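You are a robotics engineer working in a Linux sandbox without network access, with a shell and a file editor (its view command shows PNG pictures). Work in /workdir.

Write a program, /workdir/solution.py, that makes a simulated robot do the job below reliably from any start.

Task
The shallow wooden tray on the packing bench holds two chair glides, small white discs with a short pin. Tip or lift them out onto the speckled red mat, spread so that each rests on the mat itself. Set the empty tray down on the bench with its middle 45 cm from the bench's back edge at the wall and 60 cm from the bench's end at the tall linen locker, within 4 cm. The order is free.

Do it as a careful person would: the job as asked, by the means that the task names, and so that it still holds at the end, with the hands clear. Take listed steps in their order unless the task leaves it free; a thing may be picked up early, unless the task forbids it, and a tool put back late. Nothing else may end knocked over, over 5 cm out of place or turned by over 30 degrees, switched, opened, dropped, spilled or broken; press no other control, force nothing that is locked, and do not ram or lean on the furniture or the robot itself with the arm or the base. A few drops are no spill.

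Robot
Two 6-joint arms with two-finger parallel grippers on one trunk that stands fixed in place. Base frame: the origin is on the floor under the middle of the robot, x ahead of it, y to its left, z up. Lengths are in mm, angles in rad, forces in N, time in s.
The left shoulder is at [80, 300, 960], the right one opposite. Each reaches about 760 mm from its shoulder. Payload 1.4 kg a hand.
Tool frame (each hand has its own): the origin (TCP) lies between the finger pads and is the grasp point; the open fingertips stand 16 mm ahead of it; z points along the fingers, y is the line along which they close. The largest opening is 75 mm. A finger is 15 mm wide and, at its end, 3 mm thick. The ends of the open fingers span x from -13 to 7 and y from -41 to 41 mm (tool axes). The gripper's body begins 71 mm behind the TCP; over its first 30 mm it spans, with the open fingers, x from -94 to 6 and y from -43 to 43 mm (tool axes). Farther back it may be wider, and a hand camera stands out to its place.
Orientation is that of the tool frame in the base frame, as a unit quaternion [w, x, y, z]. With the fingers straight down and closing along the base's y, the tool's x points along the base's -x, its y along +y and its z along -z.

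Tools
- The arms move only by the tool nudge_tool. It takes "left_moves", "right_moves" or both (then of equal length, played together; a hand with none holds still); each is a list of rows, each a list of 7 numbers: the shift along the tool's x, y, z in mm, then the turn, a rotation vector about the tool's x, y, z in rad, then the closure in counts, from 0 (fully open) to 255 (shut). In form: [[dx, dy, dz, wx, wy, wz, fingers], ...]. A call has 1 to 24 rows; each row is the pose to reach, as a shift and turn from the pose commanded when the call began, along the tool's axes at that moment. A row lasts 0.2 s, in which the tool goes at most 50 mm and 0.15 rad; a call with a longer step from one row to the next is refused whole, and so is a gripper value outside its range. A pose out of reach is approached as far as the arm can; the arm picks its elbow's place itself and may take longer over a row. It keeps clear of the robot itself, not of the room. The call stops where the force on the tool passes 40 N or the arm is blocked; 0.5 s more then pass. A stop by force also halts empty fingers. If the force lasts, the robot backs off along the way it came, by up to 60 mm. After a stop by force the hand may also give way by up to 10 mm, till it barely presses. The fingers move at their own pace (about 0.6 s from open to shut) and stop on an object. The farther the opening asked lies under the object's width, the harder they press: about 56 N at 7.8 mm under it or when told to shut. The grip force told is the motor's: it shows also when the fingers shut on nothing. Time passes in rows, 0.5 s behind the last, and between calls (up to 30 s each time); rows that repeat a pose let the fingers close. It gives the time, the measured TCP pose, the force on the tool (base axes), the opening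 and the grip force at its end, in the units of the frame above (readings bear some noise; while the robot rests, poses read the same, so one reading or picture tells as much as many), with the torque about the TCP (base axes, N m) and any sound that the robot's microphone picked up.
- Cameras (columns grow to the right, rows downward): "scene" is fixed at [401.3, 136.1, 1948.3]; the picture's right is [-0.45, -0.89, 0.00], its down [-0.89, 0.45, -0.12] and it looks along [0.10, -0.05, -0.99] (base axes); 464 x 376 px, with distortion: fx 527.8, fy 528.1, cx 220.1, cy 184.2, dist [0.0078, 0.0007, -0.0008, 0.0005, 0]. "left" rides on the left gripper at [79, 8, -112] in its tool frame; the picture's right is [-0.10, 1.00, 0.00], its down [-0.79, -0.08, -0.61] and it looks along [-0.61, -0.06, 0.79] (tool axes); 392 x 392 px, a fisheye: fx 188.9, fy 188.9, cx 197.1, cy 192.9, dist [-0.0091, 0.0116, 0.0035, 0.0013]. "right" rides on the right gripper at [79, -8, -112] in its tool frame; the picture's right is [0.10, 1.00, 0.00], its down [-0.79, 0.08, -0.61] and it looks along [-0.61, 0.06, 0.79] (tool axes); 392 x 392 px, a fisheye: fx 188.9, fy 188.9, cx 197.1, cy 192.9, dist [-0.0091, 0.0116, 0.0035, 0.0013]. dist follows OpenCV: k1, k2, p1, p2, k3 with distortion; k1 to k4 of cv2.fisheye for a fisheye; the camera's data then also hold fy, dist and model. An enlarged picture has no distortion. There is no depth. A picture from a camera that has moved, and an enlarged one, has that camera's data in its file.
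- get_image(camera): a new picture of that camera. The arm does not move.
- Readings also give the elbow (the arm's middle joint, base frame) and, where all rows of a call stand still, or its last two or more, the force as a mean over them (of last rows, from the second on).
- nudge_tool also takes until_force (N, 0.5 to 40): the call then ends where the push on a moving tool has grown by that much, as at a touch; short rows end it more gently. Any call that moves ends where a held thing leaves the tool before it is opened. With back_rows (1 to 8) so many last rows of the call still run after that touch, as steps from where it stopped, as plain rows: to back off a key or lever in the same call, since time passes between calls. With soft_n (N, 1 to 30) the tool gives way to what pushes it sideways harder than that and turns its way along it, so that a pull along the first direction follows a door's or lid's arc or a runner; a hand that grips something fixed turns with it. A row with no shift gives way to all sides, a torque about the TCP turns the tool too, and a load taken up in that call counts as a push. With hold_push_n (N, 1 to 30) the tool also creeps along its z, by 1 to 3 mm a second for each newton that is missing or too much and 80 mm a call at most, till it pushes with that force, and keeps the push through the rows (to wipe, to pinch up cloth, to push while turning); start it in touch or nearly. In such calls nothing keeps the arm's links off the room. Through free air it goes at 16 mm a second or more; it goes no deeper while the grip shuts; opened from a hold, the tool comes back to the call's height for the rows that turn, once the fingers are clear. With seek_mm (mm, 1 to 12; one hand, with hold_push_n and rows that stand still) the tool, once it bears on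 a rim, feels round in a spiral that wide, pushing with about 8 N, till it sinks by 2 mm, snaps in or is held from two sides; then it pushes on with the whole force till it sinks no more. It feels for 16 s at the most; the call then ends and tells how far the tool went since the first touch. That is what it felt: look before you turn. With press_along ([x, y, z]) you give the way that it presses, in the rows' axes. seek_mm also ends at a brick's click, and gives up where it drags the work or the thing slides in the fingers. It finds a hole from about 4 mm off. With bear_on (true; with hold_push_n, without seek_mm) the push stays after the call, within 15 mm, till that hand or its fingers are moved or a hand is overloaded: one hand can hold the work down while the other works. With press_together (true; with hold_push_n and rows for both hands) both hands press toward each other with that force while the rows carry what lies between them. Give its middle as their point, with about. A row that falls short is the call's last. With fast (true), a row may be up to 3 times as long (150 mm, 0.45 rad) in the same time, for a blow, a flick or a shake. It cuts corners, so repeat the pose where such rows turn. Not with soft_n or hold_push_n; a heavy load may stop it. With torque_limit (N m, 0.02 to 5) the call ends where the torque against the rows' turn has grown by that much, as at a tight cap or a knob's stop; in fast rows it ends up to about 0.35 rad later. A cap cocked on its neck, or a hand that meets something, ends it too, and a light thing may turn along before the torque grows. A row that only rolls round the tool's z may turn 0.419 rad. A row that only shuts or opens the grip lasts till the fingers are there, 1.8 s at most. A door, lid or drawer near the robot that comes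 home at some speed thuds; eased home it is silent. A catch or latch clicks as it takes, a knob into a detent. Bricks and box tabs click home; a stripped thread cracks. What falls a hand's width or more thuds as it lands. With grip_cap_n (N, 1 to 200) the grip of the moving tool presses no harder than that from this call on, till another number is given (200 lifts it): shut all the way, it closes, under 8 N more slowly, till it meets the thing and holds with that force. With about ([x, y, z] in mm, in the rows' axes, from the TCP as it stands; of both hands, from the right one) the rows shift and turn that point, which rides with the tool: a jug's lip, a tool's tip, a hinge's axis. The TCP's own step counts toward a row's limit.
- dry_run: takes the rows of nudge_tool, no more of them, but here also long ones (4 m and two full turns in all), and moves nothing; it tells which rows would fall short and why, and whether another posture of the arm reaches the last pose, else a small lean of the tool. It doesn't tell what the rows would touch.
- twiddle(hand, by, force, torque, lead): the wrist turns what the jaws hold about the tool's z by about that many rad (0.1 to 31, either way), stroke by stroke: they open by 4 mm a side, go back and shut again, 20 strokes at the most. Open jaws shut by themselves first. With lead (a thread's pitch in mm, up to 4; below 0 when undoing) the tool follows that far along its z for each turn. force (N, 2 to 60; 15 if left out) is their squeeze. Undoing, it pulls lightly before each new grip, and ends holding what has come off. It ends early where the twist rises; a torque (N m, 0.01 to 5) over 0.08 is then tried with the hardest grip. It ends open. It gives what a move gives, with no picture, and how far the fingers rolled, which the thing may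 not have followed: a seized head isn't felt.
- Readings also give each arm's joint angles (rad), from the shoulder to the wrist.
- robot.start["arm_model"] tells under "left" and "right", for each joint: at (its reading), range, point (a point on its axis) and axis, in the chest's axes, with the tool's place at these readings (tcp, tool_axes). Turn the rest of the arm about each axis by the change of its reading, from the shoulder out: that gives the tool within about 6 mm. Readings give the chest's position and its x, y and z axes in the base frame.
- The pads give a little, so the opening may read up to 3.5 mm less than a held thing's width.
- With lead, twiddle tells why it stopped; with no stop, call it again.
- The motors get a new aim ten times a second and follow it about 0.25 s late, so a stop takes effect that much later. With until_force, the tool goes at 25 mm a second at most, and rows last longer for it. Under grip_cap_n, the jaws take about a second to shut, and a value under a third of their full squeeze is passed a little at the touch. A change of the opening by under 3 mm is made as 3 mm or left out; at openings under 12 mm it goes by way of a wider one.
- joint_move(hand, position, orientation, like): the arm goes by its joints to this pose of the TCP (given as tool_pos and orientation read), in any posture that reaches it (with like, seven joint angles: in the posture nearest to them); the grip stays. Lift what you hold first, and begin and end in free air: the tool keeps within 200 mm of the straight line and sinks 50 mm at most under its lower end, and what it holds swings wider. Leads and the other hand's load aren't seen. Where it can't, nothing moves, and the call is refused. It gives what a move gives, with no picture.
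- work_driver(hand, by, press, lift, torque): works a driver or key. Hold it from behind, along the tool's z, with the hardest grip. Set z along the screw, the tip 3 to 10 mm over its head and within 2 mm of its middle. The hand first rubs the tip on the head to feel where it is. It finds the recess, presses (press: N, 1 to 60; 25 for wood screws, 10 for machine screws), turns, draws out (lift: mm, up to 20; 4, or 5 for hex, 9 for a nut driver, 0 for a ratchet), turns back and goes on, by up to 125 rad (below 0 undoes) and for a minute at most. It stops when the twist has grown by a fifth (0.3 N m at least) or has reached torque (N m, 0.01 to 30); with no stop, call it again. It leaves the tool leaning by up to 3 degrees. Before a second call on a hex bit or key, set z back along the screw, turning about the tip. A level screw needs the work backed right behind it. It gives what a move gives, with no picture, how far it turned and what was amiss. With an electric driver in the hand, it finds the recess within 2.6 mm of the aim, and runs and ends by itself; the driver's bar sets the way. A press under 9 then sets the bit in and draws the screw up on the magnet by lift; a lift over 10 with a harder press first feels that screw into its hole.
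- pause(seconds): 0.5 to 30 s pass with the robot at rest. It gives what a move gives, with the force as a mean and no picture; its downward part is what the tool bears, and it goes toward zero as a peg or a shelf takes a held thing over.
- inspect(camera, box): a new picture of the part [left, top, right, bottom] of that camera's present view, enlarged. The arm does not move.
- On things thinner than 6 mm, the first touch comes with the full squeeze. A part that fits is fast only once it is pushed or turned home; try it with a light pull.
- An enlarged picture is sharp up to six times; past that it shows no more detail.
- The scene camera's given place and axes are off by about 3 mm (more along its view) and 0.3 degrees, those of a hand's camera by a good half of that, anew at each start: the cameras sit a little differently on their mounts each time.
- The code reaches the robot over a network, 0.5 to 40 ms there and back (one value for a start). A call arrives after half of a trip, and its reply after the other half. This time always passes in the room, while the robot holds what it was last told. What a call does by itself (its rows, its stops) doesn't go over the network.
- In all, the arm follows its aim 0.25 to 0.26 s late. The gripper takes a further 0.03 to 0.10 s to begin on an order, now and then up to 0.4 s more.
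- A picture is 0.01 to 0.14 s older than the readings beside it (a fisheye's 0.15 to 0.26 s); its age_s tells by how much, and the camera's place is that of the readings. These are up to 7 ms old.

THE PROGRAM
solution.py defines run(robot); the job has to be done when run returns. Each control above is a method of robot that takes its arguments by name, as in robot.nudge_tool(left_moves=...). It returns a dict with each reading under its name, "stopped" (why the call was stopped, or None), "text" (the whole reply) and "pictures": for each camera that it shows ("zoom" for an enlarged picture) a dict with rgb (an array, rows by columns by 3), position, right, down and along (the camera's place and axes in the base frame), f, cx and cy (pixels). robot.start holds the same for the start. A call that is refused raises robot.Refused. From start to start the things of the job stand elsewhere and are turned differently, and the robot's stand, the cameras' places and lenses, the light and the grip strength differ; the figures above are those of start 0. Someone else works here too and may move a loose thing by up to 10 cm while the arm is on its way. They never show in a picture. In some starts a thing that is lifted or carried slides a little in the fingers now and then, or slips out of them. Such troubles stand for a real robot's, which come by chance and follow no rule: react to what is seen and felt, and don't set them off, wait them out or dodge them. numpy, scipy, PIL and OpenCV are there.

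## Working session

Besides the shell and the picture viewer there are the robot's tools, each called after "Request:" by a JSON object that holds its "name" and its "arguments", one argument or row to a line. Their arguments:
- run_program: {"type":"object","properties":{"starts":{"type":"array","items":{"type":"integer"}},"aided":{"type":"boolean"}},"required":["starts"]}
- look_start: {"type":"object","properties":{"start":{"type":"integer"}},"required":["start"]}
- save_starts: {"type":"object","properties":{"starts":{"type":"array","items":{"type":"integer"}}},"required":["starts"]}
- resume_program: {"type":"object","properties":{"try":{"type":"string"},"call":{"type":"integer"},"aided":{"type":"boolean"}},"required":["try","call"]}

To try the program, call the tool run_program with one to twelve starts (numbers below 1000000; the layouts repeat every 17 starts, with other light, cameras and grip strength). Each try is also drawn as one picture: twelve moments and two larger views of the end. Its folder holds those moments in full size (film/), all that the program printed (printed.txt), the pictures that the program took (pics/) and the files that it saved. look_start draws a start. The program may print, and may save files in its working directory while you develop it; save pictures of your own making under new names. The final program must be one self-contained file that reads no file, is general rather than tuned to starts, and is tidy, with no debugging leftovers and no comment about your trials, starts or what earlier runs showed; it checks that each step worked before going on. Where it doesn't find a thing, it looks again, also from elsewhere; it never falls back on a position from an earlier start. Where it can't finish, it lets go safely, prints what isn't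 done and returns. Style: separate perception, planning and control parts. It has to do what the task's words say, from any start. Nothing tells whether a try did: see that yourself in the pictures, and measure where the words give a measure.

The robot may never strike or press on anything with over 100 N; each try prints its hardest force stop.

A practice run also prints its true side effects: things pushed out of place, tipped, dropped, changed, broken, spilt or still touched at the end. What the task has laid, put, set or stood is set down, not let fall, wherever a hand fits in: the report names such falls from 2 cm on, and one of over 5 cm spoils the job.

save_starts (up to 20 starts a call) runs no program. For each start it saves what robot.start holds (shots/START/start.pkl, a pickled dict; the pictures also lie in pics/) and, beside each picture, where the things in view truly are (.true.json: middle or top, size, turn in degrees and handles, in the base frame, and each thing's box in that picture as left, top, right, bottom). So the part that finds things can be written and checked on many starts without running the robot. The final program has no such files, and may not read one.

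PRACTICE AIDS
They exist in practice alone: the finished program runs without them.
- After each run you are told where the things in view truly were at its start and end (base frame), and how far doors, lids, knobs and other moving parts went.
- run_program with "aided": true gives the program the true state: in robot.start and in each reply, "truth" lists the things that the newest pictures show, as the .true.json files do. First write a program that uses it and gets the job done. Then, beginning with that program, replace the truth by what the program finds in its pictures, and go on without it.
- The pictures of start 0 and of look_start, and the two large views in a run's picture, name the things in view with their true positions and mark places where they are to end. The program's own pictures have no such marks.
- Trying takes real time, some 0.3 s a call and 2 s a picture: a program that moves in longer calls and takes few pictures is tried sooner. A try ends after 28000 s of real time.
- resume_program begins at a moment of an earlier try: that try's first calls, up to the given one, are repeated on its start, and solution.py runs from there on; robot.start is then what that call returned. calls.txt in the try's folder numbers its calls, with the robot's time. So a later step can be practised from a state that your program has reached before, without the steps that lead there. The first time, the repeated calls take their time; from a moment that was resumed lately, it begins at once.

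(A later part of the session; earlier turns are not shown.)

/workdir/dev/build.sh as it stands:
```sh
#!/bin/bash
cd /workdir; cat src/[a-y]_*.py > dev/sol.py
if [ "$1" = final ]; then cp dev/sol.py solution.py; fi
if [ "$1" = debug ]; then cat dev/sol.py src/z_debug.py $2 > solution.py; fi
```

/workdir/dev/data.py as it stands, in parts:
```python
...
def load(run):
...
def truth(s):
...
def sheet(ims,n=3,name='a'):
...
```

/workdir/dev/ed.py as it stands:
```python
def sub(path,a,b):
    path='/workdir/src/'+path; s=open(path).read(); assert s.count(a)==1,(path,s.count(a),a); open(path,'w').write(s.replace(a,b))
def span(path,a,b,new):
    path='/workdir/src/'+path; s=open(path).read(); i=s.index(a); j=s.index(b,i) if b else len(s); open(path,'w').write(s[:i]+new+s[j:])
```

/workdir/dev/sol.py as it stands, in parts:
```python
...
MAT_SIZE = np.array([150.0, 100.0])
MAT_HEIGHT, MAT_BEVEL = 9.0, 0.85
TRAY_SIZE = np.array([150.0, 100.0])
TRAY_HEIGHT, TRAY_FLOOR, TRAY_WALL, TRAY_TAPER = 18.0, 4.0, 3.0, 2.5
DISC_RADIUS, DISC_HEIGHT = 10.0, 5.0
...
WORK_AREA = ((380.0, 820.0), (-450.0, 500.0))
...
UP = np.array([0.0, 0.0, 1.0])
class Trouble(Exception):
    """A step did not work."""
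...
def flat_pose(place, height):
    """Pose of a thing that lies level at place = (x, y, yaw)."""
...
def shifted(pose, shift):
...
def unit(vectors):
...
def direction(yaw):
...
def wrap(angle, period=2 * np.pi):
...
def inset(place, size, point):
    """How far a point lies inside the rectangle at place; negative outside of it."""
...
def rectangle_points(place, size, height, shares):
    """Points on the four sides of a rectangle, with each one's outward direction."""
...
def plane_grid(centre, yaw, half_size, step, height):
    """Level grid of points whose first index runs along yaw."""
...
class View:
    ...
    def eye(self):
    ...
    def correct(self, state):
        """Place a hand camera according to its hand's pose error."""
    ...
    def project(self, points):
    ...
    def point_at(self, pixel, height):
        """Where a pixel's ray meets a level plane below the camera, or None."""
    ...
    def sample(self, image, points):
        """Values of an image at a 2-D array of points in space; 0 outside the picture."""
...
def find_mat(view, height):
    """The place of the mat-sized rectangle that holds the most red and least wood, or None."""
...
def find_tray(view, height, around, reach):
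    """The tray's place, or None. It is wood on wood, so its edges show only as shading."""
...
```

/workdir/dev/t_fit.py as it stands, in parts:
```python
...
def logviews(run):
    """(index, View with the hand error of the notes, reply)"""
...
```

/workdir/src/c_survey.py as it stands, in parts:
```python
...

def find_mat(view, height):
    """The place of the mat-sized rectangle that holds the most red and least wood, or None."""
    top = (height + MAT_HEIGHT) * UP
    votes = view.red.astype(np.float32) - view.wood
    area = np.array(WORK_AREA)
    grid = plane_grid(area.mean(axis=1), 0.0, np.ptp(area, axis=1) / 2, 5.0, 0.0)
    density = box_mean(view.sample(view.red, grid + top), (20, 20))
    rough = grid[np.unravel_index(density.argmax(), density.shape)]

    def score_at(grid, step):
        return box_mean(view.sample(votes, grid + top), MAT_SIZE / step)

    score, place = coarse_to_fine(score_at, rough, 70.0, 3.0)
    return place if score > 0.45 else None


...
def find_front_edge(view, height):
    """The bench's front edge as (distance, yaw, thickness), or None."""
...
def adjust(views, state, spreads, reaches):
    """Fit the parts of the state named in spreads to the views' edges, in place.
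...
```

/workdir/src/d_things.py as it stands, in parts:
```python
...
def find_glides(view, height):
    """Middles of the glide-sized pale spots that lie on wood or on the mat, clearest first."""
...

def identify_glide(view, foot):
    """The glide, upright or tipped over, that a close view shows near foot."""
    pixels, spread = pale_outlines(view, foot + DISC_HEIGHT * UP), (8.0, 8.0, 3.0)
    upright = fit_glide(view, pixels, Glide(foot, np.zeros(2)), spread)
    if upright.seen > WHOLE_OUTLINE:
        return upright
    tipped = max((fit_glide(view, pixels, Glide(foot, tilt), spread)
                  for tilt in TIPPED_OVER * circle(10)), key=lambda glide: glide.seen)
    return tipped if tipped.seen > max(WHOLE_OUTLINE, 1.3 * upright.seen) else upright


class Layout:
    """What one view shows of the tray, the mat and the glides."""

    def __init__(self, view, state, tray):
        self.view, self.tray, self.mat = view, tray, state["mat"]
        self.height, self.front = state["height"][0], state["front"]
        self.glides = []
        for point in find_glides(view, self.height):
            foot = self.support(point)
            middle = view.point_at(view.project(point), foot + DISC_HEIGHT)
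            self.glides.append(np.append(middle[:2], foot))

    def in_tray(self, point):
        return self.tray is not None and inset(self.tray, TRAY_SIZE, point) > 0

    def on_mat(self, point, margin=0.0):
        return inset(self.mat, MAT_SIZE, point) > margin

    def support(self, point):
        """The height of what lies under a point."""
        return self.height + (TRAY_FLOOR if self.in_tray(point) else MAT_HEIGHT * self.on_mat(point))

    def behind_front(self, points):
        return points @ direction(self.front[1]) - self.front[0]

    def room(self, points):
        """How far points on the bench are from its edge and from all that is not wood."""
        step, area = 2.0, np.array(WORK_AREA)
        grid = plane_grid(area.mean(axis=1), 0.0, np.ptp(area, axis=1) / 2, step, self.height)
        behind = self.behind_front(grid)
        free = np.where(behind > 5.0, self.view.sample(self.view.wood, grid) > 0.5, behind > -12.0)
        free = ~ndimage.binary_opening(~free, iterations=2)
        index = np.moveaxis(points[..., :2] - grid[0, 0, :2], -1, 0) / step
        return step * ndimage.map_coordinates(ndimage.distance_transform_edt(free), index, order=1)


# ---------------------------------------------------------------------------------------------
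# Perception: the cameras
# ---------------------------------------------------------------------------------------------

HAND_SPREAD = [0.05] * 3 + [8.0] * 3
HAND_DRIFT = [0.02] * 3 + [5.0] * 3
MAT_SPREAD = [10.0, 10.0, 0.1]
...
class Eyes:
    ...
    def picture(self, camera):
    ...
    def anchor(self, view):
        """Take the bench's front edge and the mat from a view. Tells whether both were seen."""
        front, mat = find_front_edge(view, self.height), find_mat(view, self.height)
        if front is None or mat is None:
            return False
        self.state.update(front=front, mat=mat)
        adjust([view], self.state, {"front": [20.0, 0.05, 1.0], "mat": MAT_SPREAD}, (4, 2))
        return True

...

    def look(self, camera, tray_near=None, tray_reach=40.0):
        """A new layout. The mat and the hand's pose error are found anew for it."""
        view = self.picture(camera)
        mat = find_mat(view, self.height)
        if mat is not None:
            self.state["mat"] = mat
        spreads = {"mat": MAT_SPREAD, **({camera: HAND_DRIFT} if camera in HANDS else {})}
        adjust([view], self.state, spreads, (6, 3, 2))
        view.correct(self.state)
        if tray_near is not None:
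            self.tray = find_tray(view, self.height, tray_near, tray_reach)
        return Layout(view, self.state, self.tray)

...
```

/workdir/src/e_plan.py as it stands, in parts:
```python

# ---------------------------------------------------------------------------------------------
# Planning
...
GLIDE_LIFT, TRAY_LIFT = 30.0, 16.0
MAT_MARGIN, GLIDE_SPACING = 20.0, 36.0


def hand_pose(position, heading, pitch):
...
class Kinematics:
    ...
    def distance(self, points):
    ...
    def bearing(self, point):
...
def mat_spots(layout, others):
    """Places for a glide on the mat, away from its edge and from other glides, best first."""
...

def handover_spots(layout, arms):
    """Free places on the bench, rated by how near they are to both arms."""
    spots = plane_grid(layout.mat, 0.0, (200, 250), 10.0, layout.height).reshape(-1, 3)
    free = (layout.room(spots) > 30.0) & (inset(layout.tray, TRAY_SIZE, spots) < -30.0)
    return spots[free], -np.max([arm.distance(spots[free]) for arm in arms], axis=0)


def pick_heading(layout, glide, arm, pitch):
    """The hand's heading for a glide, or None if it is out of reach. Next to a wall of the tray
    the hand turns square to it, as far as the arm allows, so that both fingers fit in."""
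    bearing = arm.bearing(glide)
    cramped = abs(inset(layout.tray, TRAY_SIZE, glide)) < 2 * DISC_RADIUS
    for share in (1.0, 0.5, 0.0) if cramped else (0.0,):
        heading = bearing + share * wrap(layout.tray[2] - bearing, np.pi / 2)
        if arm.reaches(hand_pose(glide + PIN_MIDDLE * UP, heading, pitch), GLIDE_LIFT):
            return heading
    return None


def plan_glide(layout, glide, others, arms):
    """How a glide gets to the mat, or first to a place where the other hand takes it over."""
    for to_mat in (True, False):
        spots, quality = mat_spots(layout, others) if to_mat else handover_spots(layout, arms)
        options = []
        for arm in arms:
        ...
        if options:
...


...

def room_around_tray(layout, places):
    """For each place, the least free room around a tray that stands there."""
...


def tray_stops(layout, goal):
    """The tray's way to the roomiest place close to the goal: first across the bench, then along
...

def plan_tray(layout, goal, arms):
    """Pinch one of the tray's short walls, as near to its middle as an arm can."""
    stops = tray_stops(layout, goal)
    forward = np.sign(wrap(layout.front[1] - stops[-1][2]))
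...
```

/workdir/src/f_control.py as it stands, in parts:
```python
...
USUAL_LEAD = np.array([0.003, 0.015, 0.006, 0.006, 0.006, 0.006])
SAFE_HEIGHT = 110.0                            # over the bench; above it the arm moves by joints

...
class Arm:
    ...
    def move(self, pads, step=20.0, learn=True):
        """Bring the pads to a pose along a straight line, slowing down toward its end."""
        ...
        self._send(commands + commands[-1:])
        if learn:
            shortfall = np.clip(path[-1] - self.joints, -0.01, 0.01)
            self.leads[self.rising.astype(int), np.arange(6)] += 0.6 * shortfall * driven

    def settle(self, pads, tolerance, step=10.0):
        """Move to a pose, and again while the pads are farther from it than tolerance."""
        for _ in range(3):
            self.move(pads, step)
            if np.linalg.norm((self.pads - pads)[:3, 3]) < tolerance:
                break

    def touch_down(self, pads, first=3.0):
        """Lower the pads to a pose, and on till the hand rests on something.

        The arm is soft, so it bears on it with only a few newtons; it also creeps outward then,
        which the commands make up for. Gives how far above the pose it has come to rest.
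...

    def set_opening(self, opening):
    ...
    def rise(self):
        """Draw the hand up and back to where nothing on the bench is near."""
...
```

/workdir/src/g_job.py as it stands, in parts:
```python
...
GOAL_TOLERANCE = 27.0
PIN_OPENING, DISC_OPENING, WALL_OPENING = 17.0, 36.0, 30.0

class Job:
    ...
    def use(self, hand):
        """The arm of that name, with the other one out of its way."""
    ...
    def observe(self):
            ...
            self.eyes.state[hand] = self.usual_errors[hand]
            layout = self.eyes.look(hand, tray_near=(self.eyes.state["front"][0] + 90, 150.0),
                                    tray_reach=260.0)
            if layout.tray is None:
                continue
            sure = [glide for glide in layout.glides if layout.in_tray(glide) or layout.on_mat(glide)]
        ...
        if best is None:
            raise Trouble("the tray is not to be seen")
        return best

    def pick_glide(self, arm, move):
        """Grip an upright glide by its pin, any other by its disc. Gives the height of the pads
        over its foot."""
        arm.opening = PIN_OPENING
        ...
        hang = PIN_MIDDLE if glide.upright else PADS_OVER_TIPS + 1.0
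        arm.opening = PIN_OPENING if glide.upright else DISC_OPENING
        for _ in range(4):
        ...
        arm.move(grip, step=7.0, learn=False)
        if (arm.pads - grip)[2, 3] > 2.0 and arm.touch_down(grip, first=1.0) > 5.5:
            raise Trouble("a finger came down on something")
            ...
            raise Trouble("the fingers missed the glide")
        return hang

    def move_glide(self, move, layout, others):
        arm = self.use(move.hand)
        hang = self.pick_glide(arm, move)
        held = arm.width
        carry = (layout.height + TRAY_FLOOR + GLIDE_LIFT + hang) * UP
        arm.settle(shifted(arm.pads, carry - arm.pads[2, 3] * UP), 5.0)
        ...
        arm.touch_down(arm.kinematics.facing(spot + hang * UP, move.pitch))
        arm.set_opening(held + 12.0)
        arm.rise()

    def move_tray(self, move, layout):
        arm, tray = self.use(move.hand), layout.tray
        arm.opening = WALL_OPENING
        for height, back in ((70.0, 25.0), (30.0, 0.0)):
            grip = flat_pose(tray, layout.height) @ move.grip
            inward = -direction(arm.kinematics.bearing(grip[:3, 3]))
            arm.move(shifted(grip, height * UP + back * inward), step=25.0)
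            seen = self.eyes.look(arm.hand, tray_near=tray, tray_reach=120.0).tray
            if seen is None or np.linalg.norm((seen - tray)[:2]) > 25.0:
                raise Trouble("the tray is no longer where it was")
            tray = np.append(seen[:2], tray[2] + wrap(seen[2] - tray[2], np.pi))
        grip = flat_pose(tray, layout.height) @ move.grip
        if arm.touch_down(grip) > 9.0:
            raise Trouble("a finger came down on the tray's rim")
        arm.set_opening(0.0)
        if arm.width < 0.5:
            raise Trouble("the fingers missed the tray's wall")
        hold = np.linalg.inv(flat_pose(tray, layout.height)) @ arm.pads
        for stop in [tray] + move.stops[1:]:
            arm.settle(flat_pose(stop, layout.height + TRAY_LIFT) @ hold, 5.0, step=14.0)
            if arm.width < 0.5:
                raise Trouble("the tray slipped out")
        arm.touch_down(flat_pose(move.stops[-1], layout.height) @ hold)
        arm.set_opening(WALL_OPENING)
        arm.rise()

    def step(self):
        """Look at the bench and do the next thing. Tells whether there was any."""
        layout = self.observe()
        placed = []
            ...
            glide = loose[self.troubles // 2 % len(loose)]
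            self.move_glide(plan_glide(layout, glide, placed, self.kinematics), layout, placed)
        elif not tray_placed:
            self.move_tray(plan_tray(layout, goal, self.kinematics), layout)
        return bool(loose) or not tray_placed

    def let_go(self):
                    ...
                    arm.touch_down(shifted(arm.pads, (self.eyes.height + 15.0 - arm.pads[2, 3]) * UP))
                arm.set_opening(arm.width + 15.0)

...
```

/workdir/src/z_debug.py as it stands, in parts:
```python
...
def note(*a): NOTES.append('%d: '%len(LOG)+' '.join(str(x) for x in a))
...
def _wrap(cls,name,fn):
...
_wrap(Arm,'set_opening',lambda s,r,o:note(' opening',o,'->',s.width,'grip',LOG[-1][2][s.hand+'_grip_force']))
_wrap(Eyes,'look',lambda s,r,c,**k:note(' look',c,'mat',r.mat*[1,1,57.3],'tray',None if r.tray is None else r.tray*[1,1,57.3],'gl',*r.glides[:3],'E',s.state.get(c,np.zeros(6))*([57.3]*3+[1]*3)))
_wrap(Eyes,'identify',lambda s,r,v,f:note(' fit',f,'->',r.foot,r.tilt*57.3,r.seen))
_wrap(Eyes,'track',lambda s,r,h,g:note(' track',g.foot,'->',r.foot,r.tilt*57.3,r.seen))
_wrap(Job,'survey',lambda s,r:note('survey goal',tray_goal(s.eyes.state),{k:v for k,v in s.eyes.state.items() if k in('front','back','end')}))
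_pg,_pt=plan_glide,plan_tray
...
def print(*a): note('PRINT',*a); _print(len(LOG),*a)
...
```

```bash
cd /workdir/dev && cat t_fit.py data.py t_tray.py; ls ../runs/011_start1 ../runs/011_start1/film
```

```text
from data import *
import re
def logviews(run):
    """(index, View with the hand error of the notes, reply)"""
    L=pickle.load(open(f'/workdir/runs/{run}/log.pkl','rb')); s=L[0][2]
    gains={c:white_balance(p) for c,p in s['pictures'].items()}
    mount={h:np.linalg.inv(tool_pose(s,h))@camera_pose(s['pictures'][h]) for h in HANDS}
    N={}
    for l in open(f'/workdir/runs/{run}/notes.txt'):
        if re.match(r'\d+:',l): N.setdefault(int(l.split(':')[0]),[]).append(l)
    E={h:np.zeros(6) for h in HANDS}
    for i,(n,k,r) in enumerate(L):
        for l in N.get(i+1,[]):
            if ' look ' in l: E[l.split()[2]]=np.array(l.split('E [')[1].strip(' ]\n').split(),float)/([57.3]*3+[1]*3)
        if i:
          for c,p in r.get('pictures',{}).items():
            cam=k['camera']; v=View(cam,p,gains[cam],mount.get(cam)); v.rgb=p['rgb']; v.correct(E); v.zoom=c=='zoom'
            yield i+1,v,r,N.get(i+1,[])
def show(v,g,foot):
    im=draw(v,np.vstack(g.parts()))
    for q in pale_outlines(v,foot+5*UP): cv2.circle(im,tuple(np.round(q*2+.5).astype(int).tolist()),2,(0,0,255),-1)
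    return cv2.resize(im[130:650,130:650],(300,300),interpolation=cv2.INTER_AREA)
if __name__=='__main__':
  ims=[]
  for run,idx in (('010_start4',(33,45)),('010_start16',(27,30,42,54,101,116,129,156)),('010_start10',range(200))):
    for i,v,r,N in logviews(run):
        if v.zoom and i in idx:
            foot=np.array(N[0].split('[')[1].split(']')[0].split(),float); t0=time.time()
            g=identify_glide(v,foot)
            T=[t['centre'] for t in r.get('truth',[]) if t['name']=='chair glide']
            print(run,i,foot,g.foot,g.tilt*57,g.seen,round(time.time()-t0,1),N[0].split('->')[1].strip()[:40],T); ims.append(show(v,g,foot))
  sheet(ims,6)
import pickle,json,time,glob,sys
from sol import *
np.set_printoptions(precision=1,suppress=True,linewidth=200)
def tool_pose(r,h):
    w,x,y,z=r[h+'_orientation']
    return make_pose(Rotation.from_quat([x,y,z,w]).as_matrix(),r[h+'_tool_pos'])
def load(run):
    L=pickle.load(open(f'/workdir/runs/{run}/log.pkl','rb'))
    s=L[0][2]
    gains={c:white_balance(p) for c,p in s['pictures'].items()}
    mount={h:np.linalg.inv(tool_pose(s,h))@camera_pose(s['pictures'][h]) for h in HANDS}
    views=[]
    for n,k,r in L[1:]:
        for c,p in r.get('pictures',{}).items():
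            cam=k['camera']
            v=View(cam,p,gains[cam],mount.get(cam)); v.rgb=p['rgb']; v.truth=r.get('truth'); v.last=r.get('last')
            views.append(v)
    v0=View('scene',s['pictures']['scene'],gains['scene']); v0.rgb=s['pictures']['scene']['rgb']
    return s,v0,views
def truth(s):
    T={}
    for t in s['truth']: T.setdefault(t['name'],[]).append(t)
    return T
def draw(v,pts,im=None,col=(0,255,0),k=2):
    if im is None: im=cv2.resize(np.ascontiguousarray(v.rgb[:,:,::-1]),None,fx=k,fy=k,interpolation=cv2.INTER_CUBIC)
    for p in v.project(pts):
        if np.abs(p).max()<2000: cv2.circle(im,tuple(np.round((p+.5)*k*16-8).astype(int).tolist()),16,col,-1,cv2.LINE_AA,4)
    return im
def sheet(ims,n=3,name='a'):
    H=max(i.shape[0] for i in ims); W=max(i.shape[1] for i in ims)
    o=[]
    for i in ims:
        c=np.zeros((H,W,3),np.uint8); c[:i.shape[0],:i.shape[1]]=i; o.append(c)
    while len(o)%n: o.append(o[0]*0)
    cv2.imwrite(f'/workdir/view/{name}.png',np.vstack([np.hstack(o[i:i+n]) for i in range(0,len(o),n)]))
from t_things import *
for n in (17,19,24,27,28,31):
    s,v0,V=load(f'007_start{n}'); T=truth(s); tt=T['capsule dish'][0]; G=[np.array(g['centre']) for g in T['chair glide']]
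    st=survey(V); out=''
    for i in (0,1,3,4,5,8):
        v=V[i]
        if i>4: adjust([v],st,{'left':[.02]*3+[5]*3},(6,3,2))
        v.correct(st); g=np.array(find_glides(v,860)[:2]); c=np.array(tt['centre'][:2])+(g.mean(0)-np.mean(G,0))[:2]
        sc,p=find_tray(v,860,(600,100),200 if i!=1 else 100)
        other=max(find_tray(v,860,c+d,50)[0] for d in ((0,130),(0,-130),(110,0),(100,100),(100,-100)))
        out+=' | %d %.3f %.3f %s %.0f'%(i,sc,other,(p[:2]-c).round(),np.degrees(wrap(p[2]-np.pi/2,np.pi)))
    print(n,out)
../runs/011_start1:
calls.txt
film
film.png
log.pkl
notes.txt
pics
printed.txt
solution.py

../runs/011_start1/film:
00_0s.png
01_8s.png
02_22s.png
03_35s.png
04_49s.png
05_60s.png
06_72s.png
07_86s.png
08_97s.png
09_110s.png
10_126s.png
11_137s.png
```

```bash
cd /workdir/dev && ./build.sh && cat > t_room.py <<'EOF'
from t_fit import *
ims=[]
for run in sys.argv[1:]:
    txt=open(f'/workdir/runs/{run}/notes.txt').read()
    idx=int(re.search(r'(\d+): PLAN tray',txt).group(1))
    print(run,re.search(r'survey goal.*',txt).group(0)[:150],re.search(r'PLAN tray.*',txt).group(0))
    for i,v,r,N in logviews(run):
        if i==idx or (i<idx and not v.zoom): vv=v; rr=r
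    v=vv
    grid=plane_grid((600,200),0.0,(170,250),1.0,860)
    top=np.stack([v.sample(v.rgb[...,c],grid) for c in (2,1,0)],-1).astype(np.uint8)
    wood=(v.sample(v.wood,grid)>0.5).astype(np.uint8)*255
    ims+= [cv2.resize(v.rgb[:,:,::-1],(341,341)),top[::-1,::-1].copy(),np.repeat(wood[::-1,::-1,None],3,2)]
sheet(ims,3)
EOF
python t_room.py 011_start1 011_start4 009_start17
```

```text
011_start1 survey goal [544.2 280.9 860. ] {'front': array([469.4,   0. ,  31.9]), 'back': array([994.5]), 'end': array([-319.8])} PLAN tray left [-73.5  -0.    9. ] 35 [563.4 128.   -1.6] [550.4 128.   -1.6] [550.2 268.9  -1.6]
011_start4 survey goal [592.3 223.1 860. ] {'front': array([516.6,   0. ,  30.7]), 'back': array([1042.5]), 'end': array([-377.5])} PLAN tray left [-73.5  -0.    9. ] 44 [640.1  26.   -1.6] [580.5  25.9  -1.6] [580.3 223.1  -1.6]
009_start17 survey goal [552.1 234.4 860. ] {'front': array([476.7,   0. ,  32.7]), 'back': array([1002.5]), 'end': array([-366.7])} PLAN tray left [-73.5  -0.    9. ] 35 [579.2  77.5  -1.6] [549.4  77.4  -1.6] [549.1 228.4  -1.6]
```

View /workdir/view/a.png

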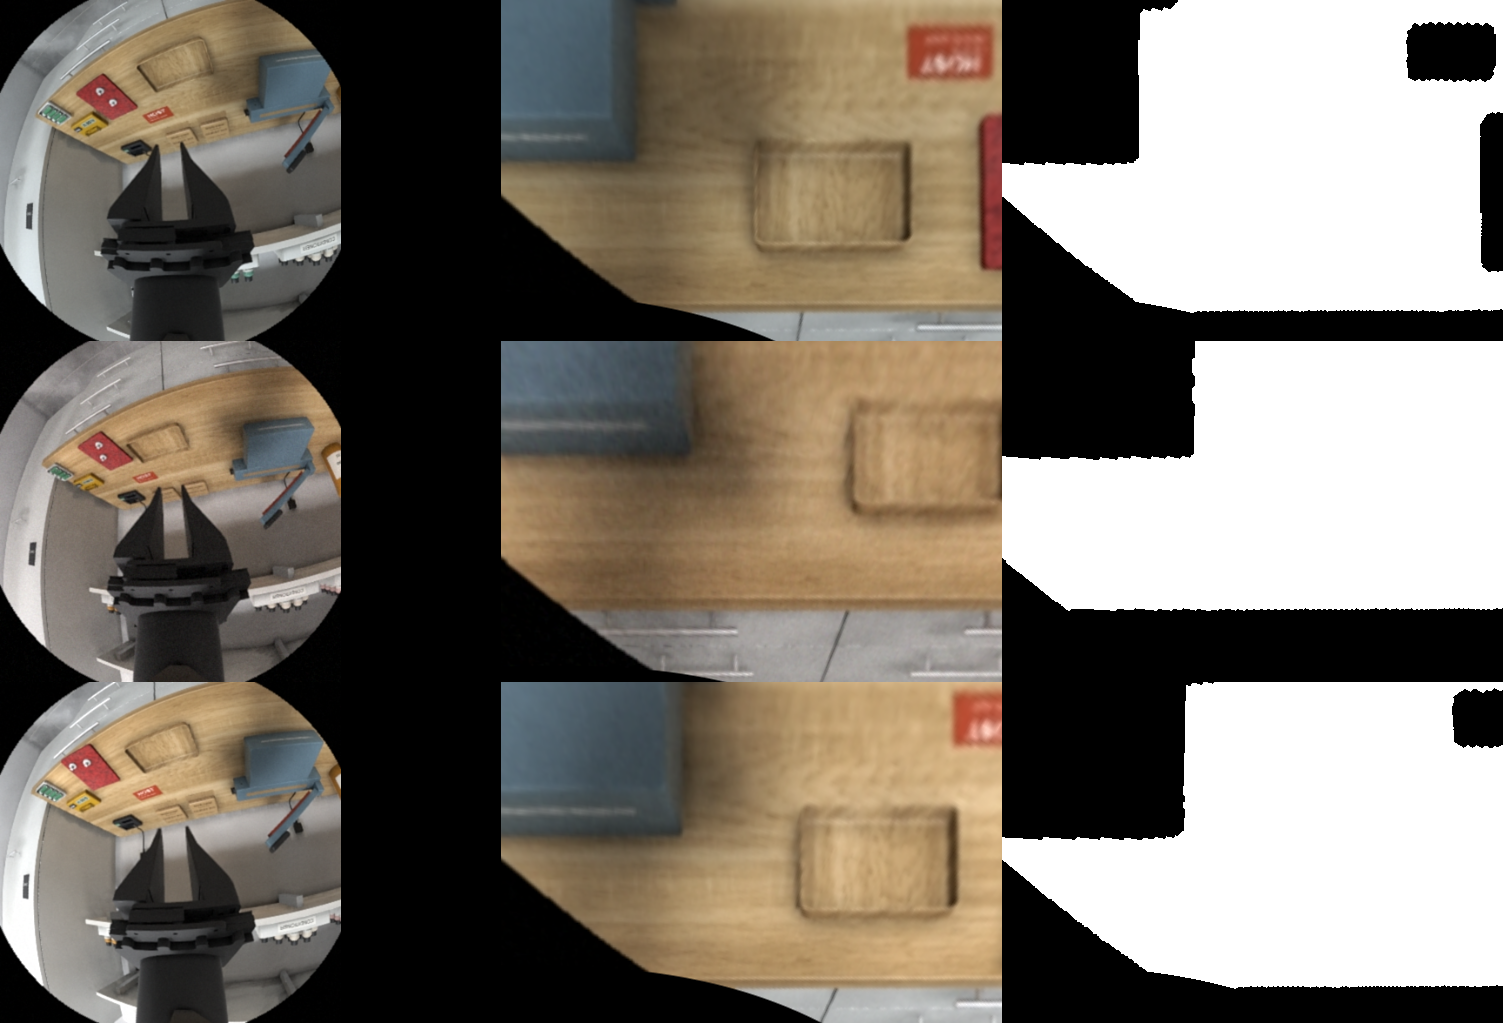

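```bash
cd /workdir/dev && cat > t_hover.py <<'EOF'
from t_fit import *
for run in sys.argv[1:]:
    txt=open(f'/workdir/runs/{run}/notes.txt').read()
    m=re.search(r'(\d+): PLAN tray',txt)
    if not m: continue
    idx=int(m.group(1)); E0=None; out=[]
    for i,v,r,N in logviews(run):
        if v.zoom or i<idx-2 or i>idx+5 or v.camera=='scene': continue
        T=truth(r); tt=np.array(T['capsule dish'][0]['centre'][:2]); 
        l=[x for x in N if ' look ' in x][0]
        E=np.array(l.split('E [')[1].strip(' ]\n').split(),float)/([57.3]*3+[1]*3)
        mat=np.array(l.split('mat [')[1].split(']')[0].split(),float)
        if E0 is None: E0=E; off=mat[:2]-T['scouring pad'][0]['centre'][:2]; out.append('off %s'%off)
        res=[]
        for e in (E,E0):
            v.correct({v.camera:e}); p=find_tray(v,860,tt,60); res.append(None if p is None else (p[:2]-tt-off).round(1))
        out.append('%d %s adj %s fix %s'%(i,v.camera[0],*res))
    print(run,' | '.join(out))
EOF
python t_hover.py 009_start17 010_start10 010_start5 011_start1 011_start16 011_start4
```

```text
009_start17 off [4.6 4.1] | 67 l adj [-3.6  3.4] fix [-3.6  3.4] | 69 l adj [-1.6  4.4] fix [0.9 4.4] | 71 l adj [-0.6  4.4] fix [3.4 1.4]
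010_start10 off [-3.  -1.1] | 88 l adj [-3.5  3.6] fix [-3.5  3.6] | 90 l adj [-1.5  4.6] fix [1.  3.6] | 92 l adj [-1.5  5. ] fix [10.5 -7.9]
010_start5 off [3.3 3.2] | 76 l adj [-2.3  3.3] fix [-2.3  3.3] | 78 l adj [-5.3  4.2] fix [-14.8   4.3] | 80 l adj [-8.8  8.8] fix [ 7.7 -5.7]
011_start1 off [-3.7  0.5] | 79 l adj [-2.8  9. ] fix [-2.8  9. ] | 81 l adj [-5.3  4.5] fix [-2.3  3. ] | 83 l adj [-12.3  10.5] fix [-2.3  0.5]
011_start16 off [-5.9  0.4] | 68 l adj [-1.6  3.1] fix [-1.6  3.1] | 70 l adj [8.4 2. ] fix [11.4  2. ] | 72 l adj [3.9 4.5] fix [9.4 0.1]
011_start4 off [-6.3 -4.9] | 107 l adj [-3.7  2.4] fix [-3.7  2.4] | 109 l adj [2.8 1.4] fix [ 3.3 -0.1] | 111 l adj [2.8 1.4] fix [  9.8 -11.1]
```

```bash
cd /workdir/dev && cat > t_mat.py <<'EOF'
from t_fit import *
import sol
last=[0]
old=sol.coarse_to_fine
def c2f(*a):
    r=old(*a); last[0]=r[0]; return r
sol.coarse_to_fine=c2f
for run in sys.argv[1:]:
    out=[]
    for i,v,r,N in logviews(run):
        l=[x for x in N if ' look ' in x]
        if v.zoom or not l: continue
        T=truth(r); m=T.get('scouring pad')
        p=find_mat(v,860)
        e=None if p is None or not m else '%.0f/%.0f'%(np.linalg.norm(p[:2]-m[0]['centre'][:2]),wrap(np.degrees(p[2])-m[0]['yaw'],180))
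        out.append('%d:z%.0f %.2f %s'%(i,v.eye[2]-860,last[0],e))
    print(run,' | '.join(out))
EOF
python t_mat.py 009_start17 010_start10 010_start5 011_start1 011_start16 011_start4; grep -h "lead" ../runs/011_start4/notes.txt ../runs/010_start5/notes.txt ../runs/010_start10/notes.txt | sed 's/.*lead \[//; s/\].*//' | python -c "
import sys,numpy as np
a=np.array([l.split() for l in sys.stdin],float)
for j in range(6): print(j,np.percentile(a[:,j],[0,10,25,75,90,100]))"
```

```text
009_start17 21:z323 0.99 8/0 | 23:z109 0.98 13/-1 | 27:z323 0.99 9/0 | 29:z110 0.98 10/-1 | 39:z85 0.85 8/0 | 47:z323 0.97 9/0 | 49:z113 0.93 16/0 | 59:z86 0.91 8/0 | 67:z322 0.94 9/0 | 69:z136 0.67 16/-2 | 71:z96 0.39 None | 86:z324 0.94 8/0
010_start10 21:z325 0.99 7/0 | 23:z83 0.98 16/-3 | 33:z61 0.86 15/-2 | 41:z321 0.96 6/0 | 43:z111 0.93 14/-1 | 62:z325 0.96 7/0 | 68:z96 0.89 14/0 | 78:z77 0.86 9/-1 | 88:z326 0.93 7/0 | 90:z120 0.81 14/-2 | 92:z81 0.68 20/-4 | 109:z325 0.93 7/0
010_start5 21:z323 0.99 7/-1 | 26:z109 0.66 16/0 | 38:z88 0.82 5/0 | 49:z323 0.97 7/-1 | 54:z92 -0.02 None | 65:z68 0.85 1/0 | 76:z322 0.93 7/-1 | 78:z129 0.78 19/-4 | 80:z93 0.63 15/-88 | 96:z322 0.93 7/-1
011_start1 19:z321 0.99 6/-1 | 21:z146 0.98 8/-1 | 31:z88 0.89 9/0 | 39:z318 0.97 6/0 | 41:z141 0.93 11/-1 | 58:z322 0.96 6/0 | 60:z139 0.93 10/-1 | 70:z78 0.88 4/0 | 79:z319 0.94 6/0 | 81:z133 0.74 16/-3 | 83:z93 0.57 12/-88 | 101:z318 0.94 6/-1
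011_start16 21:z316 0.99 10/0 | 26:z138 0.77 9/0 | 38:z82 0.85 15/0 | 48:z324 0.96 9/0 | 50:z124 0.94 19/-1 | 60:z63 0.91 24/-1 | 68:z319 0.93 8/0 | 70:z134 0.88 10/-2 | 72:z95 0.71 19/-5 | 89:z320 0.93 9/-1
011_start4 21:z324 0.99 9/0 | 23:z118 0.97 7/0 | 34:z59 0.91 16/0 | 42:z320 0.96 9/0 | 44:z137 0.93 8/0 | 65:z321 0.96 9/0 | 71:z136 0.93 14/1 | 82:z324 0.96 9/0 | 87:z143 0.93 14/0 | 97:z88 0.85 14/0 | 107:z320 0.93 9/0 | 109:z119 0.67 4/-3 | 111:z75 0.41 None | 129:z323 0.93 9/0
0 [-5. -4. -3.  3.  4.  5.]
1 [-24.  -19.  -16.5  14.   16.   22. ]
2 [-21.  -11.4  -8.    6.    9.   11. ]
3 [-20.  -11.4  -8.    6.    8.4  15. ]
4 [-10.   -7.   -5.    2.5   4.    8. ]
5 [-7. -6. -5.  6.  6. 11.]
```

```bash
cd /workdir/dev && python notes.py 011_start4 55 85; python pics.py 011_start4:68-80
```

```text
55: move l [646.8 56.1 904. ] e [-1.4 0.5 -1.2] w 6.4 J3 0.85
     T 55 ('cap', 650, 29, 869, 90, 0) ('cha', 567, -108, 876, 80, 0) ('cha', 640, 63, 900, 97, 1) ('sco', 613, -122, 865, -177, 0)
56: move l [536. 2.9 904. ] e [ 0.7 -0.3 -0.2] w 6.4 J3 1.42
     T 56 ('cha', 533, 12, 901, 87, 3)
57: move l [534.8 3.7 867. ] e [ 0.6 -1.4 2.5] T w 6.4 J3 1.50
     T 57 ('cha', 531, 13, 868, 86, 4)
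58: move l [533.5 4.5 864. ] e [ 4.4 -0.1 5.5] T w 6.1 J3 1.51
58: touch above -0.5
     T 58 ('cha', 533, 11, 868, 85, 4)
     T 59 ('cha', 533, 11, 867, 85, 0)
60: opening 18.4 -> 18.2 grip 0.1
61: move l [532.4 4.7 905. ] e [-0.6 0.7 0.9] w 18.2 J3 1.47
62: move l [489.8 32. 970. ] e [0.2 0.2 0.6] w 18.2 J3 1.56
65: look left mat [ 606.6 -125.7 3.2] tray [640.1 27.5 -91. ] gl [526.2 10.2 860. ] [ 559.4 -112.3 869. ] [ 730.8 -338.9 860. ] E [ 0.9 2.2 1.6 10.9 1.8 -4.5]
66: fit [526.2 10.2 860. ] -> [525.7 11.6 863.6] [-0.5 -0.6] 58.5
66: PLAN right 40 [526.2 10.2 860. ] [ 602.4 -141. 869. ] True
70: move r [501.2 -6.4 960. ] e [-1.8 -0.1 -4.7] w 17.3 J3 1.26
71: look right mat [ 605.4 -126.2 3.2] tray [640.1 27.5 -91. ] gl [ 557.4 -112.1 869. ] [523.6 4.2 860. ] E [ 0.5 -0.2 -4.5 9. -1.7 -5.8]
72: fit [523.6 4.2 860. ] -> [523.8 5.1 861.8] [ 0.7 -1. ] 67.5
73: move r [523.8 5.1 891.8] e [-0.6 0.2 -0.1] w 17.3 J3 1.29
     T 73 ('cha', 557, -46, 867, 99, 0)
75: track [523.8 5.1 861.8] -> [523.8 5.1 861.8] [ 0.7 -1. ] 0.0
75: PRINT Trying again: the glide is not to be made out
76: move r [519. 2.2 905. ] e [2. 0. 1.9] w 17.3 J3 1.29
77: move r [478.9 -24.2 970. ] e [ 1.8 -0.4 2.5] w 17.3 J3 1.39
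82: look left mat [ 606.9 -126.3 3.1] tray [640.1 26.5 -91. ] gl [550.2 -48.5 860. ] [ 560.9 -112.8 869. ] [ 718.6 -260.5 860. ] E [ 0.5 2.2 1.5 10.2 1.8 -6.5]
83: fit [550.2 -48.5 860. ] -> [549.6 -46.6 863.6] [-0.7 -1. ] 53.5
83: PLAN right 40 [550.2 -48.5 860. ] [ 607.7 -141.2 869. ] True
```

View /workdir/view/a.png

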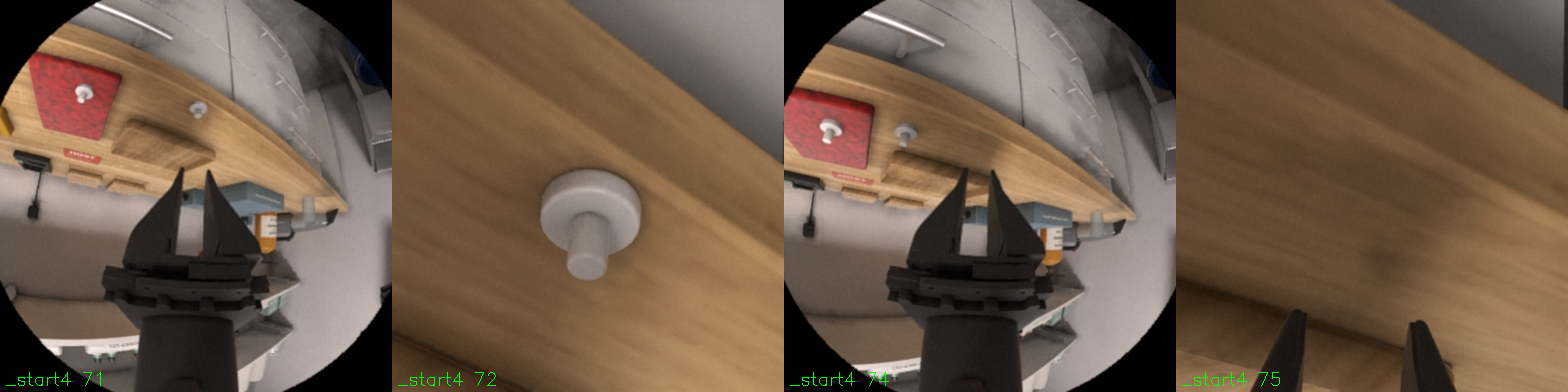

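```bash
cd /workdir/dev && cat > /tmp/e1.py <<'EOF'
from ed import *
sub('c_survey.py','''def find_mat(view, height):
    """The place of the mat-sized rectangle that holds the most red and least wood, or None."""''','''def find_mat(view, height, least_share):
    """The place of the mat-sized rectangle that holds the most red and least wood, or None."""''')
sub('c_survey.py','return place if score > 0.45 else None','return place if score > least_share else None')

span('d_things.py','class Layout:','# ------','''class Layout:
    """What one view shows of the tray, the mat and the glides."""

    def __init__(self, view, state, tray, shows_mat):
        self.view, self.tray, self.mat, self.shows_mat = view, tray, state["mat"], shows_mat
        self.height, self.front = state["height"][0], state["front"]
        self.glides = []
        for point in find_glides(view, self.height):
            foot = self.support(point)
            middle = view.point_at(view.project(point), foot + DISC_HEIGHT)
            self.glides.append(np.append(middle[:2], foot))

    def in_tray(self, point):
        return self.tray is not None and inset(self.tray, TRAY_SIZE, point) > 0

    def on_mat(self, point, margin=0.0):
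        return inset(self.mat, MAT_SIZE, point) > margin

    def support(self, point):
        """The height of what lies under a point."""
        if self.in_tray(point):
            return self.height + TRAY_FLOOR
        return self.height + MAT_HEIGHT * self.on_mat(point)

    def behind_front(self, points):
        return points @ direction(self.front[1]) - self.front[0]


class Room:
    """How far points on the bench are from all that no view shows as wood."""

    STEP = 2.0

    def __init__(self, layout, views):
        area = np.array(WORK_AREA)
        grid = plane_grid(area.mean(axis=1), 0.0, np.ptp(area, axis=1) / 2, self.STEP,
                          layout.height)
        wood = np.any([view.sample(view.wood, grid) > 0.5 for view in views], axis=0)
        taken = ndimage.binary_opening(~wood & (layout.behind_front(grid) > 5.0), iterations=2)
        self.corner = grid[0, 0, :2]
        self.distances = self.STEP * ndimage.distance_transform_edt(~taken)

    def around(self, points):
        index = np.moveaxis(points[..., :2] - self.corner, -1, 0) / self.STEP
        return ndimage.map_coordinates(self.distances, index, order=1)


''')
sub('d_things.py','find_front_edge(view, self.height), find_mat(view, self.height)','find_front_edge(view, self.height), find_mat(view, self.height, 0.45)')
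span('d_things.py','    def look(self','    def identify','''    def look(self, hand, for_tray=False):
        """A new layout. If the mat is well in view, it and the hand's pose error are found anew."""
        view = self.picture(hand)
        mat = find_mat(view, self.height, 0.75)
        if mat is not None:
            self.state["mat"] = mat
            adjust([view], self.state, {"mat": MAT_SPREAD, hand: HAND_DRIFT}, (6, 3, 2))
            view.correct(self.state)
        if for_tray:
            self.tray = find_tray(view, self.height, (self.state["front"][0] + 90.0, 150.0), 260.0)
        return Layout(view, self.state, self.tray, mat is not None)

    def room(self, layout):
        return Room(layout, [layout.view, self.picture("scene")])

    def tray_shift(self, hand):
        """How far from its last place a hand close to the tray sees it."""
        seen = find_tray(self.picture(hand), self.height, self.tray, 120.0)
        return np.inf if seen is None else np.linalg.norm((seen - self.tray)[:2])

''')

span('e_plan.py','def handover_spots','def pick_heading','''def handover_spots(layout, room, arms):
    """Free places on the bench, rated by how near they are to both arms."""
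    spots = plane_grid(layout.mat, 0.0, (200, 250), 10.0, layout.height).reshape(-1, 3)
    free = np.min([room.around(spots), layout.behind_front(spots),
                   -inset(layout.tray, TRAY_SIZE, spots)], axis=0) > 32.0
    return spots[free], -np.max([arm.distance(spots[free]) for arm in arms], axis=0)


''')
sub('e_plan.py','def plan_glide(layout, glide, others, arms):','def plan_glide(layout, room, glide, others, arms):')
sub('e_plan.py','''        spots, quality = mat_spots(layout, others) if to_mat else handover_spots(layout, arms)''','''        spots, quality = mat_spots(layout, others) if to_mat else handover_spots(layout, room, arms)''')
span('e_plan.py','def room_around_tray','def plan_tray','''def tray_stops(layout, room, goal):
    """The tray's way to the roomiest place close to the goal: first across the bench, then along
    it, with its long side along the front edge."""
    yaw = layout.tray[2] + wrap(layout.front[1] + np.pi / 2 - layout.tray[2], np.pi)
    places = plane_grid(goal, 0.0, (GOAL_LEEWAY, GOAL_LEEWAY), 3.0, yaw).reshape(-1, 3)
    offsets = np.linalg.norm((places - goal)[:, :2], axis=1)
    rims = np.array([rectangle_points(place, TRAY_SIZE, layout.height, np.linspace(-1, 1, 15))[0]
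                     for place in places])
    clearance = np.minimum(room.around(rims), layout.behind_front(rims) + 12.0).min(axis=1)
    score = np.minimum(clearance, 30.0) - 0.3 * offsets
    end = places[np.where(offsets < GOAL_LEEWAY + 0.1, score, -np.inf).argmax()]
    along = direction(layout.front[1] + np.pi / 2)
    return [layout.tray, end + along * (along @ (layout.tray - end)), end]


''')
sub('e_plan.py','def plan_tray(layout, goal, arms):','def plan_tray(layout, room, goal, arms):')
sub('e_plan.py','stops = tray_stops(layout, goal)','stops = tray_stops(layout, room, goal)')
sub('e_plan.py','MAT_MARGIN, GLIDE_SPACING = 20.0, 36.0\n','MAT_MARGIN, GLIDE_SPACING = 20.0, 36.0\nGOAL_LEEWAY = 15.0                             # spent on keeping the tray clear of other things\n')

sub('f_control.py','''        if learn:
            shortfall = np.clip(path[-1] - self.joints, -0.01, 0.01)
            self.leads[self.rising.astype(int), np.arange(6)] += 0.6 * shortfall * driven
''','''        shortfall = path[-1] - self.joints
        if learn and np.abs(shortfall).max() < BLOCKED_JOINT:
            self.leads[self.rising.astype(int), np.arange(6)] += (
                0.6 * np.clip(shortfall, -0.01, 0.01) * driven)
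''')
sub('f_control.py','''SAFE_HEIGHT =''','''BLOCKED_JOINT = 0.025                          # friction alone holds no joint back that far
SAFE_HEIGHT =''')
span('f_control.py','    def settle','    def touch_down','''    def settle(self, pads, tolerance, step=10.0):
        """Move to a pose, and again while the pads are farther from it than tolerance. Gives how
        far they end from it."""
        for _ in range(3):
            self.move(pads, step)
            miss = np.linalg.norm((self.pads - pads)[:3, 3])
            if miss < tolerance:
                break
        return miss

''')

sub('g_job.py','PIN_OPENING, DISC_OPENING, WALL_OPENING = 17.0, 36.0, 30.0','PIN_OPENING, WIDE_OPENING = 16.5, 36.0')
sub('g_job.py','''            layout = self.eyes.look(hand, tray_near=(self.eyes.state["front"][0] + 90, 150.0),
                                    tray_reach=260.0)
            if layout.tray is None:
''','''            layout = self.eyes.look(hand, for_tray=True)
            if layout.tray is None or not layout.shows_mat:
''')
sub('g_job.py','''raise Trouble("the tray is not to be seen")
        return best''','''raise Trouble("the tray or the mat is not to be seen")
        self.eyes.tray = best.tray
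        return best''')
sub('g_job.py','arm.opening = PIN_OPENING if glide.upright else DISC_OPENING','opening = arm.opening = PIN_OPENING if glide.upright else WIDE_OPENING')
sub('g_job.py','if (arm.pads - grip)[2, 3] > 2.0 and','if (arm.pads - grip)[2, 3] > 3.0 and')
sub('g_job.py','''        return hang
''','''        return hang, opening
''')
sub('g_job.py','''Gives the height of the pads
        over its foot."""''','''Gives the height of the pads
        over its foot, and the opening that frees it."""''')
sub('g_job.py','''        hang = self.pick_glide(arm, move)
        held = arm.width
''','''        hang, opening = self.pick_glide(arm, move)
''')
sub('g_job.py','arm.set_opening(held + 12.0)','arm.set_opening(opening)')
span('g_job.py','    def move_tray','    def step','''    def move_tray(self, move, layout):
        arm = self.use(move.hand)
        arm.opening = WIDE_OPENING
        tray = flat_pose(layout.tray, layout.height)
        grip = tray @ move.grip
        inward = -direction(arm.kinematics.bearing(grip[:3, 3]))
        arm.move(shifted(grip, 80.0 * UP + 25.0 * inward), step=25.0)
        arm.move(shifted(grip, 35.0 * UP), step=20.0)
        if self.eyes.tray_shift(arm.hand) > 25.0:
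            raise Trouble("the tray is no longer where it was")
        if arm.touch_down(grip) > 9.0:
            raise Trouble("a finger came down on the tray's rim")
        arm.set_opening(0.0)
        if arm.width < 0.5:
            raise Trouble("the fingers missed the tray's wall")
        hold = np.linalg.inv(tray) @ arm.pads
        for stop in move.stops:
            before = arm.pads
            miss = arm.settle(flat_pose(stop, layout.height + TRAY_LIFT) @ hold, 5.0, step=14.0)
            if arm.width < 0.5:
                raise Trouble("the tray slipped out")
            if miss > 10.0:
                arm.move(shifted(arm.pads, 30.0 * unit((before - arm.pads)[:3, 3] * (1, 1, 0))))
                raise Trouble("something is in the tray's way")
        arm.touch_down(flat_pose(move.stops[-1], layout.height) @ hold)
        arm.set_opening(WIDE_OPENING)
        arm.rise()

''')
sub('g_job.py','''            self.move_glide(plan_glide(layout, glide, placed, self.kinematics), layout, placed)''','''            move = plan_glide(layout, self.eyes.room(layout), glide, placed, self.kinematics)
            self.move_glide(move, layout, placed)''')
sub('g_job.py','''            self.move_tray(plan_tray(layout, goal, self.kinematics), layout)''','''            self.move_tray(plan_tray(layout, self.eyes.room(layout), goal, self.kinematics), layout)''')
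sub('g_job.py','arm.set_opening(arm.width + 15.0)','arm.set_opening(WIDE_OPENING)')
sub('z_debug.py',"_wrap(Job,'survey'","_wrap(Eyes,'tray_shift',lambda s,r,h:note(' shift %.1f'%r))\n_wrap(Job,'survey'")
sub('z_debug.py',"lambda s,r,c,**k:note(' look',c,","lambda s,r,c,**k:note(' look',c,r.shows_mat,")
EOF
python /tmp/e1.py 2>&1 || (cp /tmp/e1.py e1.py && python e1.py; rm e1.py); ./build.sh debug; python -c "import sol"
cat > result.py <<'EOF'
import pickle,sys,glob,numpy as np,re
np.set_printoptions(precision=0,suppress=True,linewidth=220)
for d in sorted(glob.glob(f'/workdir/runs/{sys.argv[1]}*'),key=lambda d:(d.split('/')[-1][:3],int(d.split('start')[-1]))):
    N=open(d+'/notes.txt').read().split('\n')
    plans=[' '.join(l.split()[2:4]) for l in N if 'PLAN' in l and 'tray' not in l]
    plans+=['T'+l.split()[3][0]+re.search(r'\] (\d+) ',l).group(1) for l in N if 'PLAN tray' in l]
    L=pickle.load(open(d+'/log.pkl','rb')); T={}; G=[]
    for n,k,r in L:
        tr=r.get('truth',[])
        for t in tr: T[t['name']]=t
        g=[t for t in tr if t['name']=='chair glide']
        if len(g)==2: G=g
    end=''
    if T:
        b=T['packing bench top']['centre']; t=T['capsule dish']; m=T['scouring pad']; a=np.radians(m['yaw']); R=np.array([[np.cos(a),-np.sin(a)],[np.sin(a),np.cos(a)]])
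        end='tray %s yaw %.0f'%(np.array(t['centre'][:2])-(b[0]-20,b[1]+130),t['yaw'])+' gl '+' '.join('%.0f/%.0f'%((np.array([75,50])-abs((np.array(g['centre'][:2])-m['centre'][:2])@R)).min(),g['centre'][2]) for g in G)
    n=int(d.split('start')[-1])
    print(d.split('/')[-1],'L%d'%(n%17),','.join(plans),'|',end,'| touch',*[l.split()[-1] for l in N if 'touch' in l],'| w',*[l.split()[4] for l in N if 'opening 0.0' in l],'| shift',*[l.split()[-1] for l in N if ' shift ' in l],'| calls',len(L))
    for l in N:
        if ('PRINT' in l and 'Done' not in l) or 'STOP' in l or 'Error' in l: print('     ',l[:200])
EOF
python result.py 011
```

```text
Traceback (most recent call last):
  File "/tmp/e1.py", line 1, in <module>
    from ed import *
ModuleNotFoundError: No module named 'ed'Traceback (most recent call last):
  File "/workdir/dev/result.py", line 15, in <module>
    b=T['packing bench top']['centre']; t=T['capsule dish']; m=T['scouring pad']; a=np.radians(m['yaw']); R=np.array([[np.cos(a),-np.sin(a)],[np.sin(a),np.cos(a)]])
      ~^^^^^^^^^^^^^^^^^^^^^
KeyError: 'packing bench top'
```

```bash
cd /workdir/dev && grep -c "class Room" ../src/d_things.py; python - <<'EOF'
import pickle
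L=pickle.load(open('/workdir/runs/011_start1/log.pkl','rb'))
print({t['name'] for n,k,r in L for t in r.get('truth',[])})
print([t for t in L[0][2]['truth'] if 'bench' in t['name']])
EOF
```

```text
1
{'bag sealer', 'soap drawer', 'battery test key', 'sealer arm', 'mini shower gel', 'tablet drawer', 'battery charger', 'battery tray', 'scouring pad', 'chair glide', 'capsule dish', 'charge key', 'shampoo tray', "host's key card", 'refill beaker', 'mini shampoo', 'rechargeable battery', 'seal time dial', 'shower gel tray', 'linen locker door', 'battery tester', 'packing bench', 'welcome kit pouch'}
[{'name': 'packing bench', 'top': [570.0, 150.0, 860.0], 'size': [840.0, 170.0], 'yaw': -90.0}]
```

```bash
cd /workdir/dev && sed -i "s/T\['packing bench top'\]\['centre'\]/T['packing bench']['top']/" result.py && python result.py 011 && cp ../solution.py /tmp/sol_prev.py && grep -n "WALL_OPENING\|DISC_OPENING" ../src/*
```

```text
011_start1 L1 left 40,left 44,left 44,Tl35 | tray [ -4. -26.] yaw 70 gl 38/876 32/876 | touch 2.3 -2.8 2.2 -4.4 2.9 | w 6.9 0.0 6.6 2.6 | shift | calls 103
      51: PRINT Trying again: the fingers missed the glide
011_start4 L4 left 50,left 44,right 40,right 40,Tl44 | tray [-12. -10.] yaw 91 gl 38/876 30/876 | touch 2.5 1.6 -1.2 -0.5 0.7 4.6 -2.7 | w 6.7 6.4 6.7 2.6 | shift | calls 131
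      75: PRINT Trying again: the glide is not to be made out
011_start16 L16 right 44,left 50,Tl35 | tray [-3.  1.] yaw 91 gl 21/876 34/876 | touch 2.7 1.6 0.5 0.9 -2.6 | w 6.7 6.7 2.3 | shift | calls 91
```

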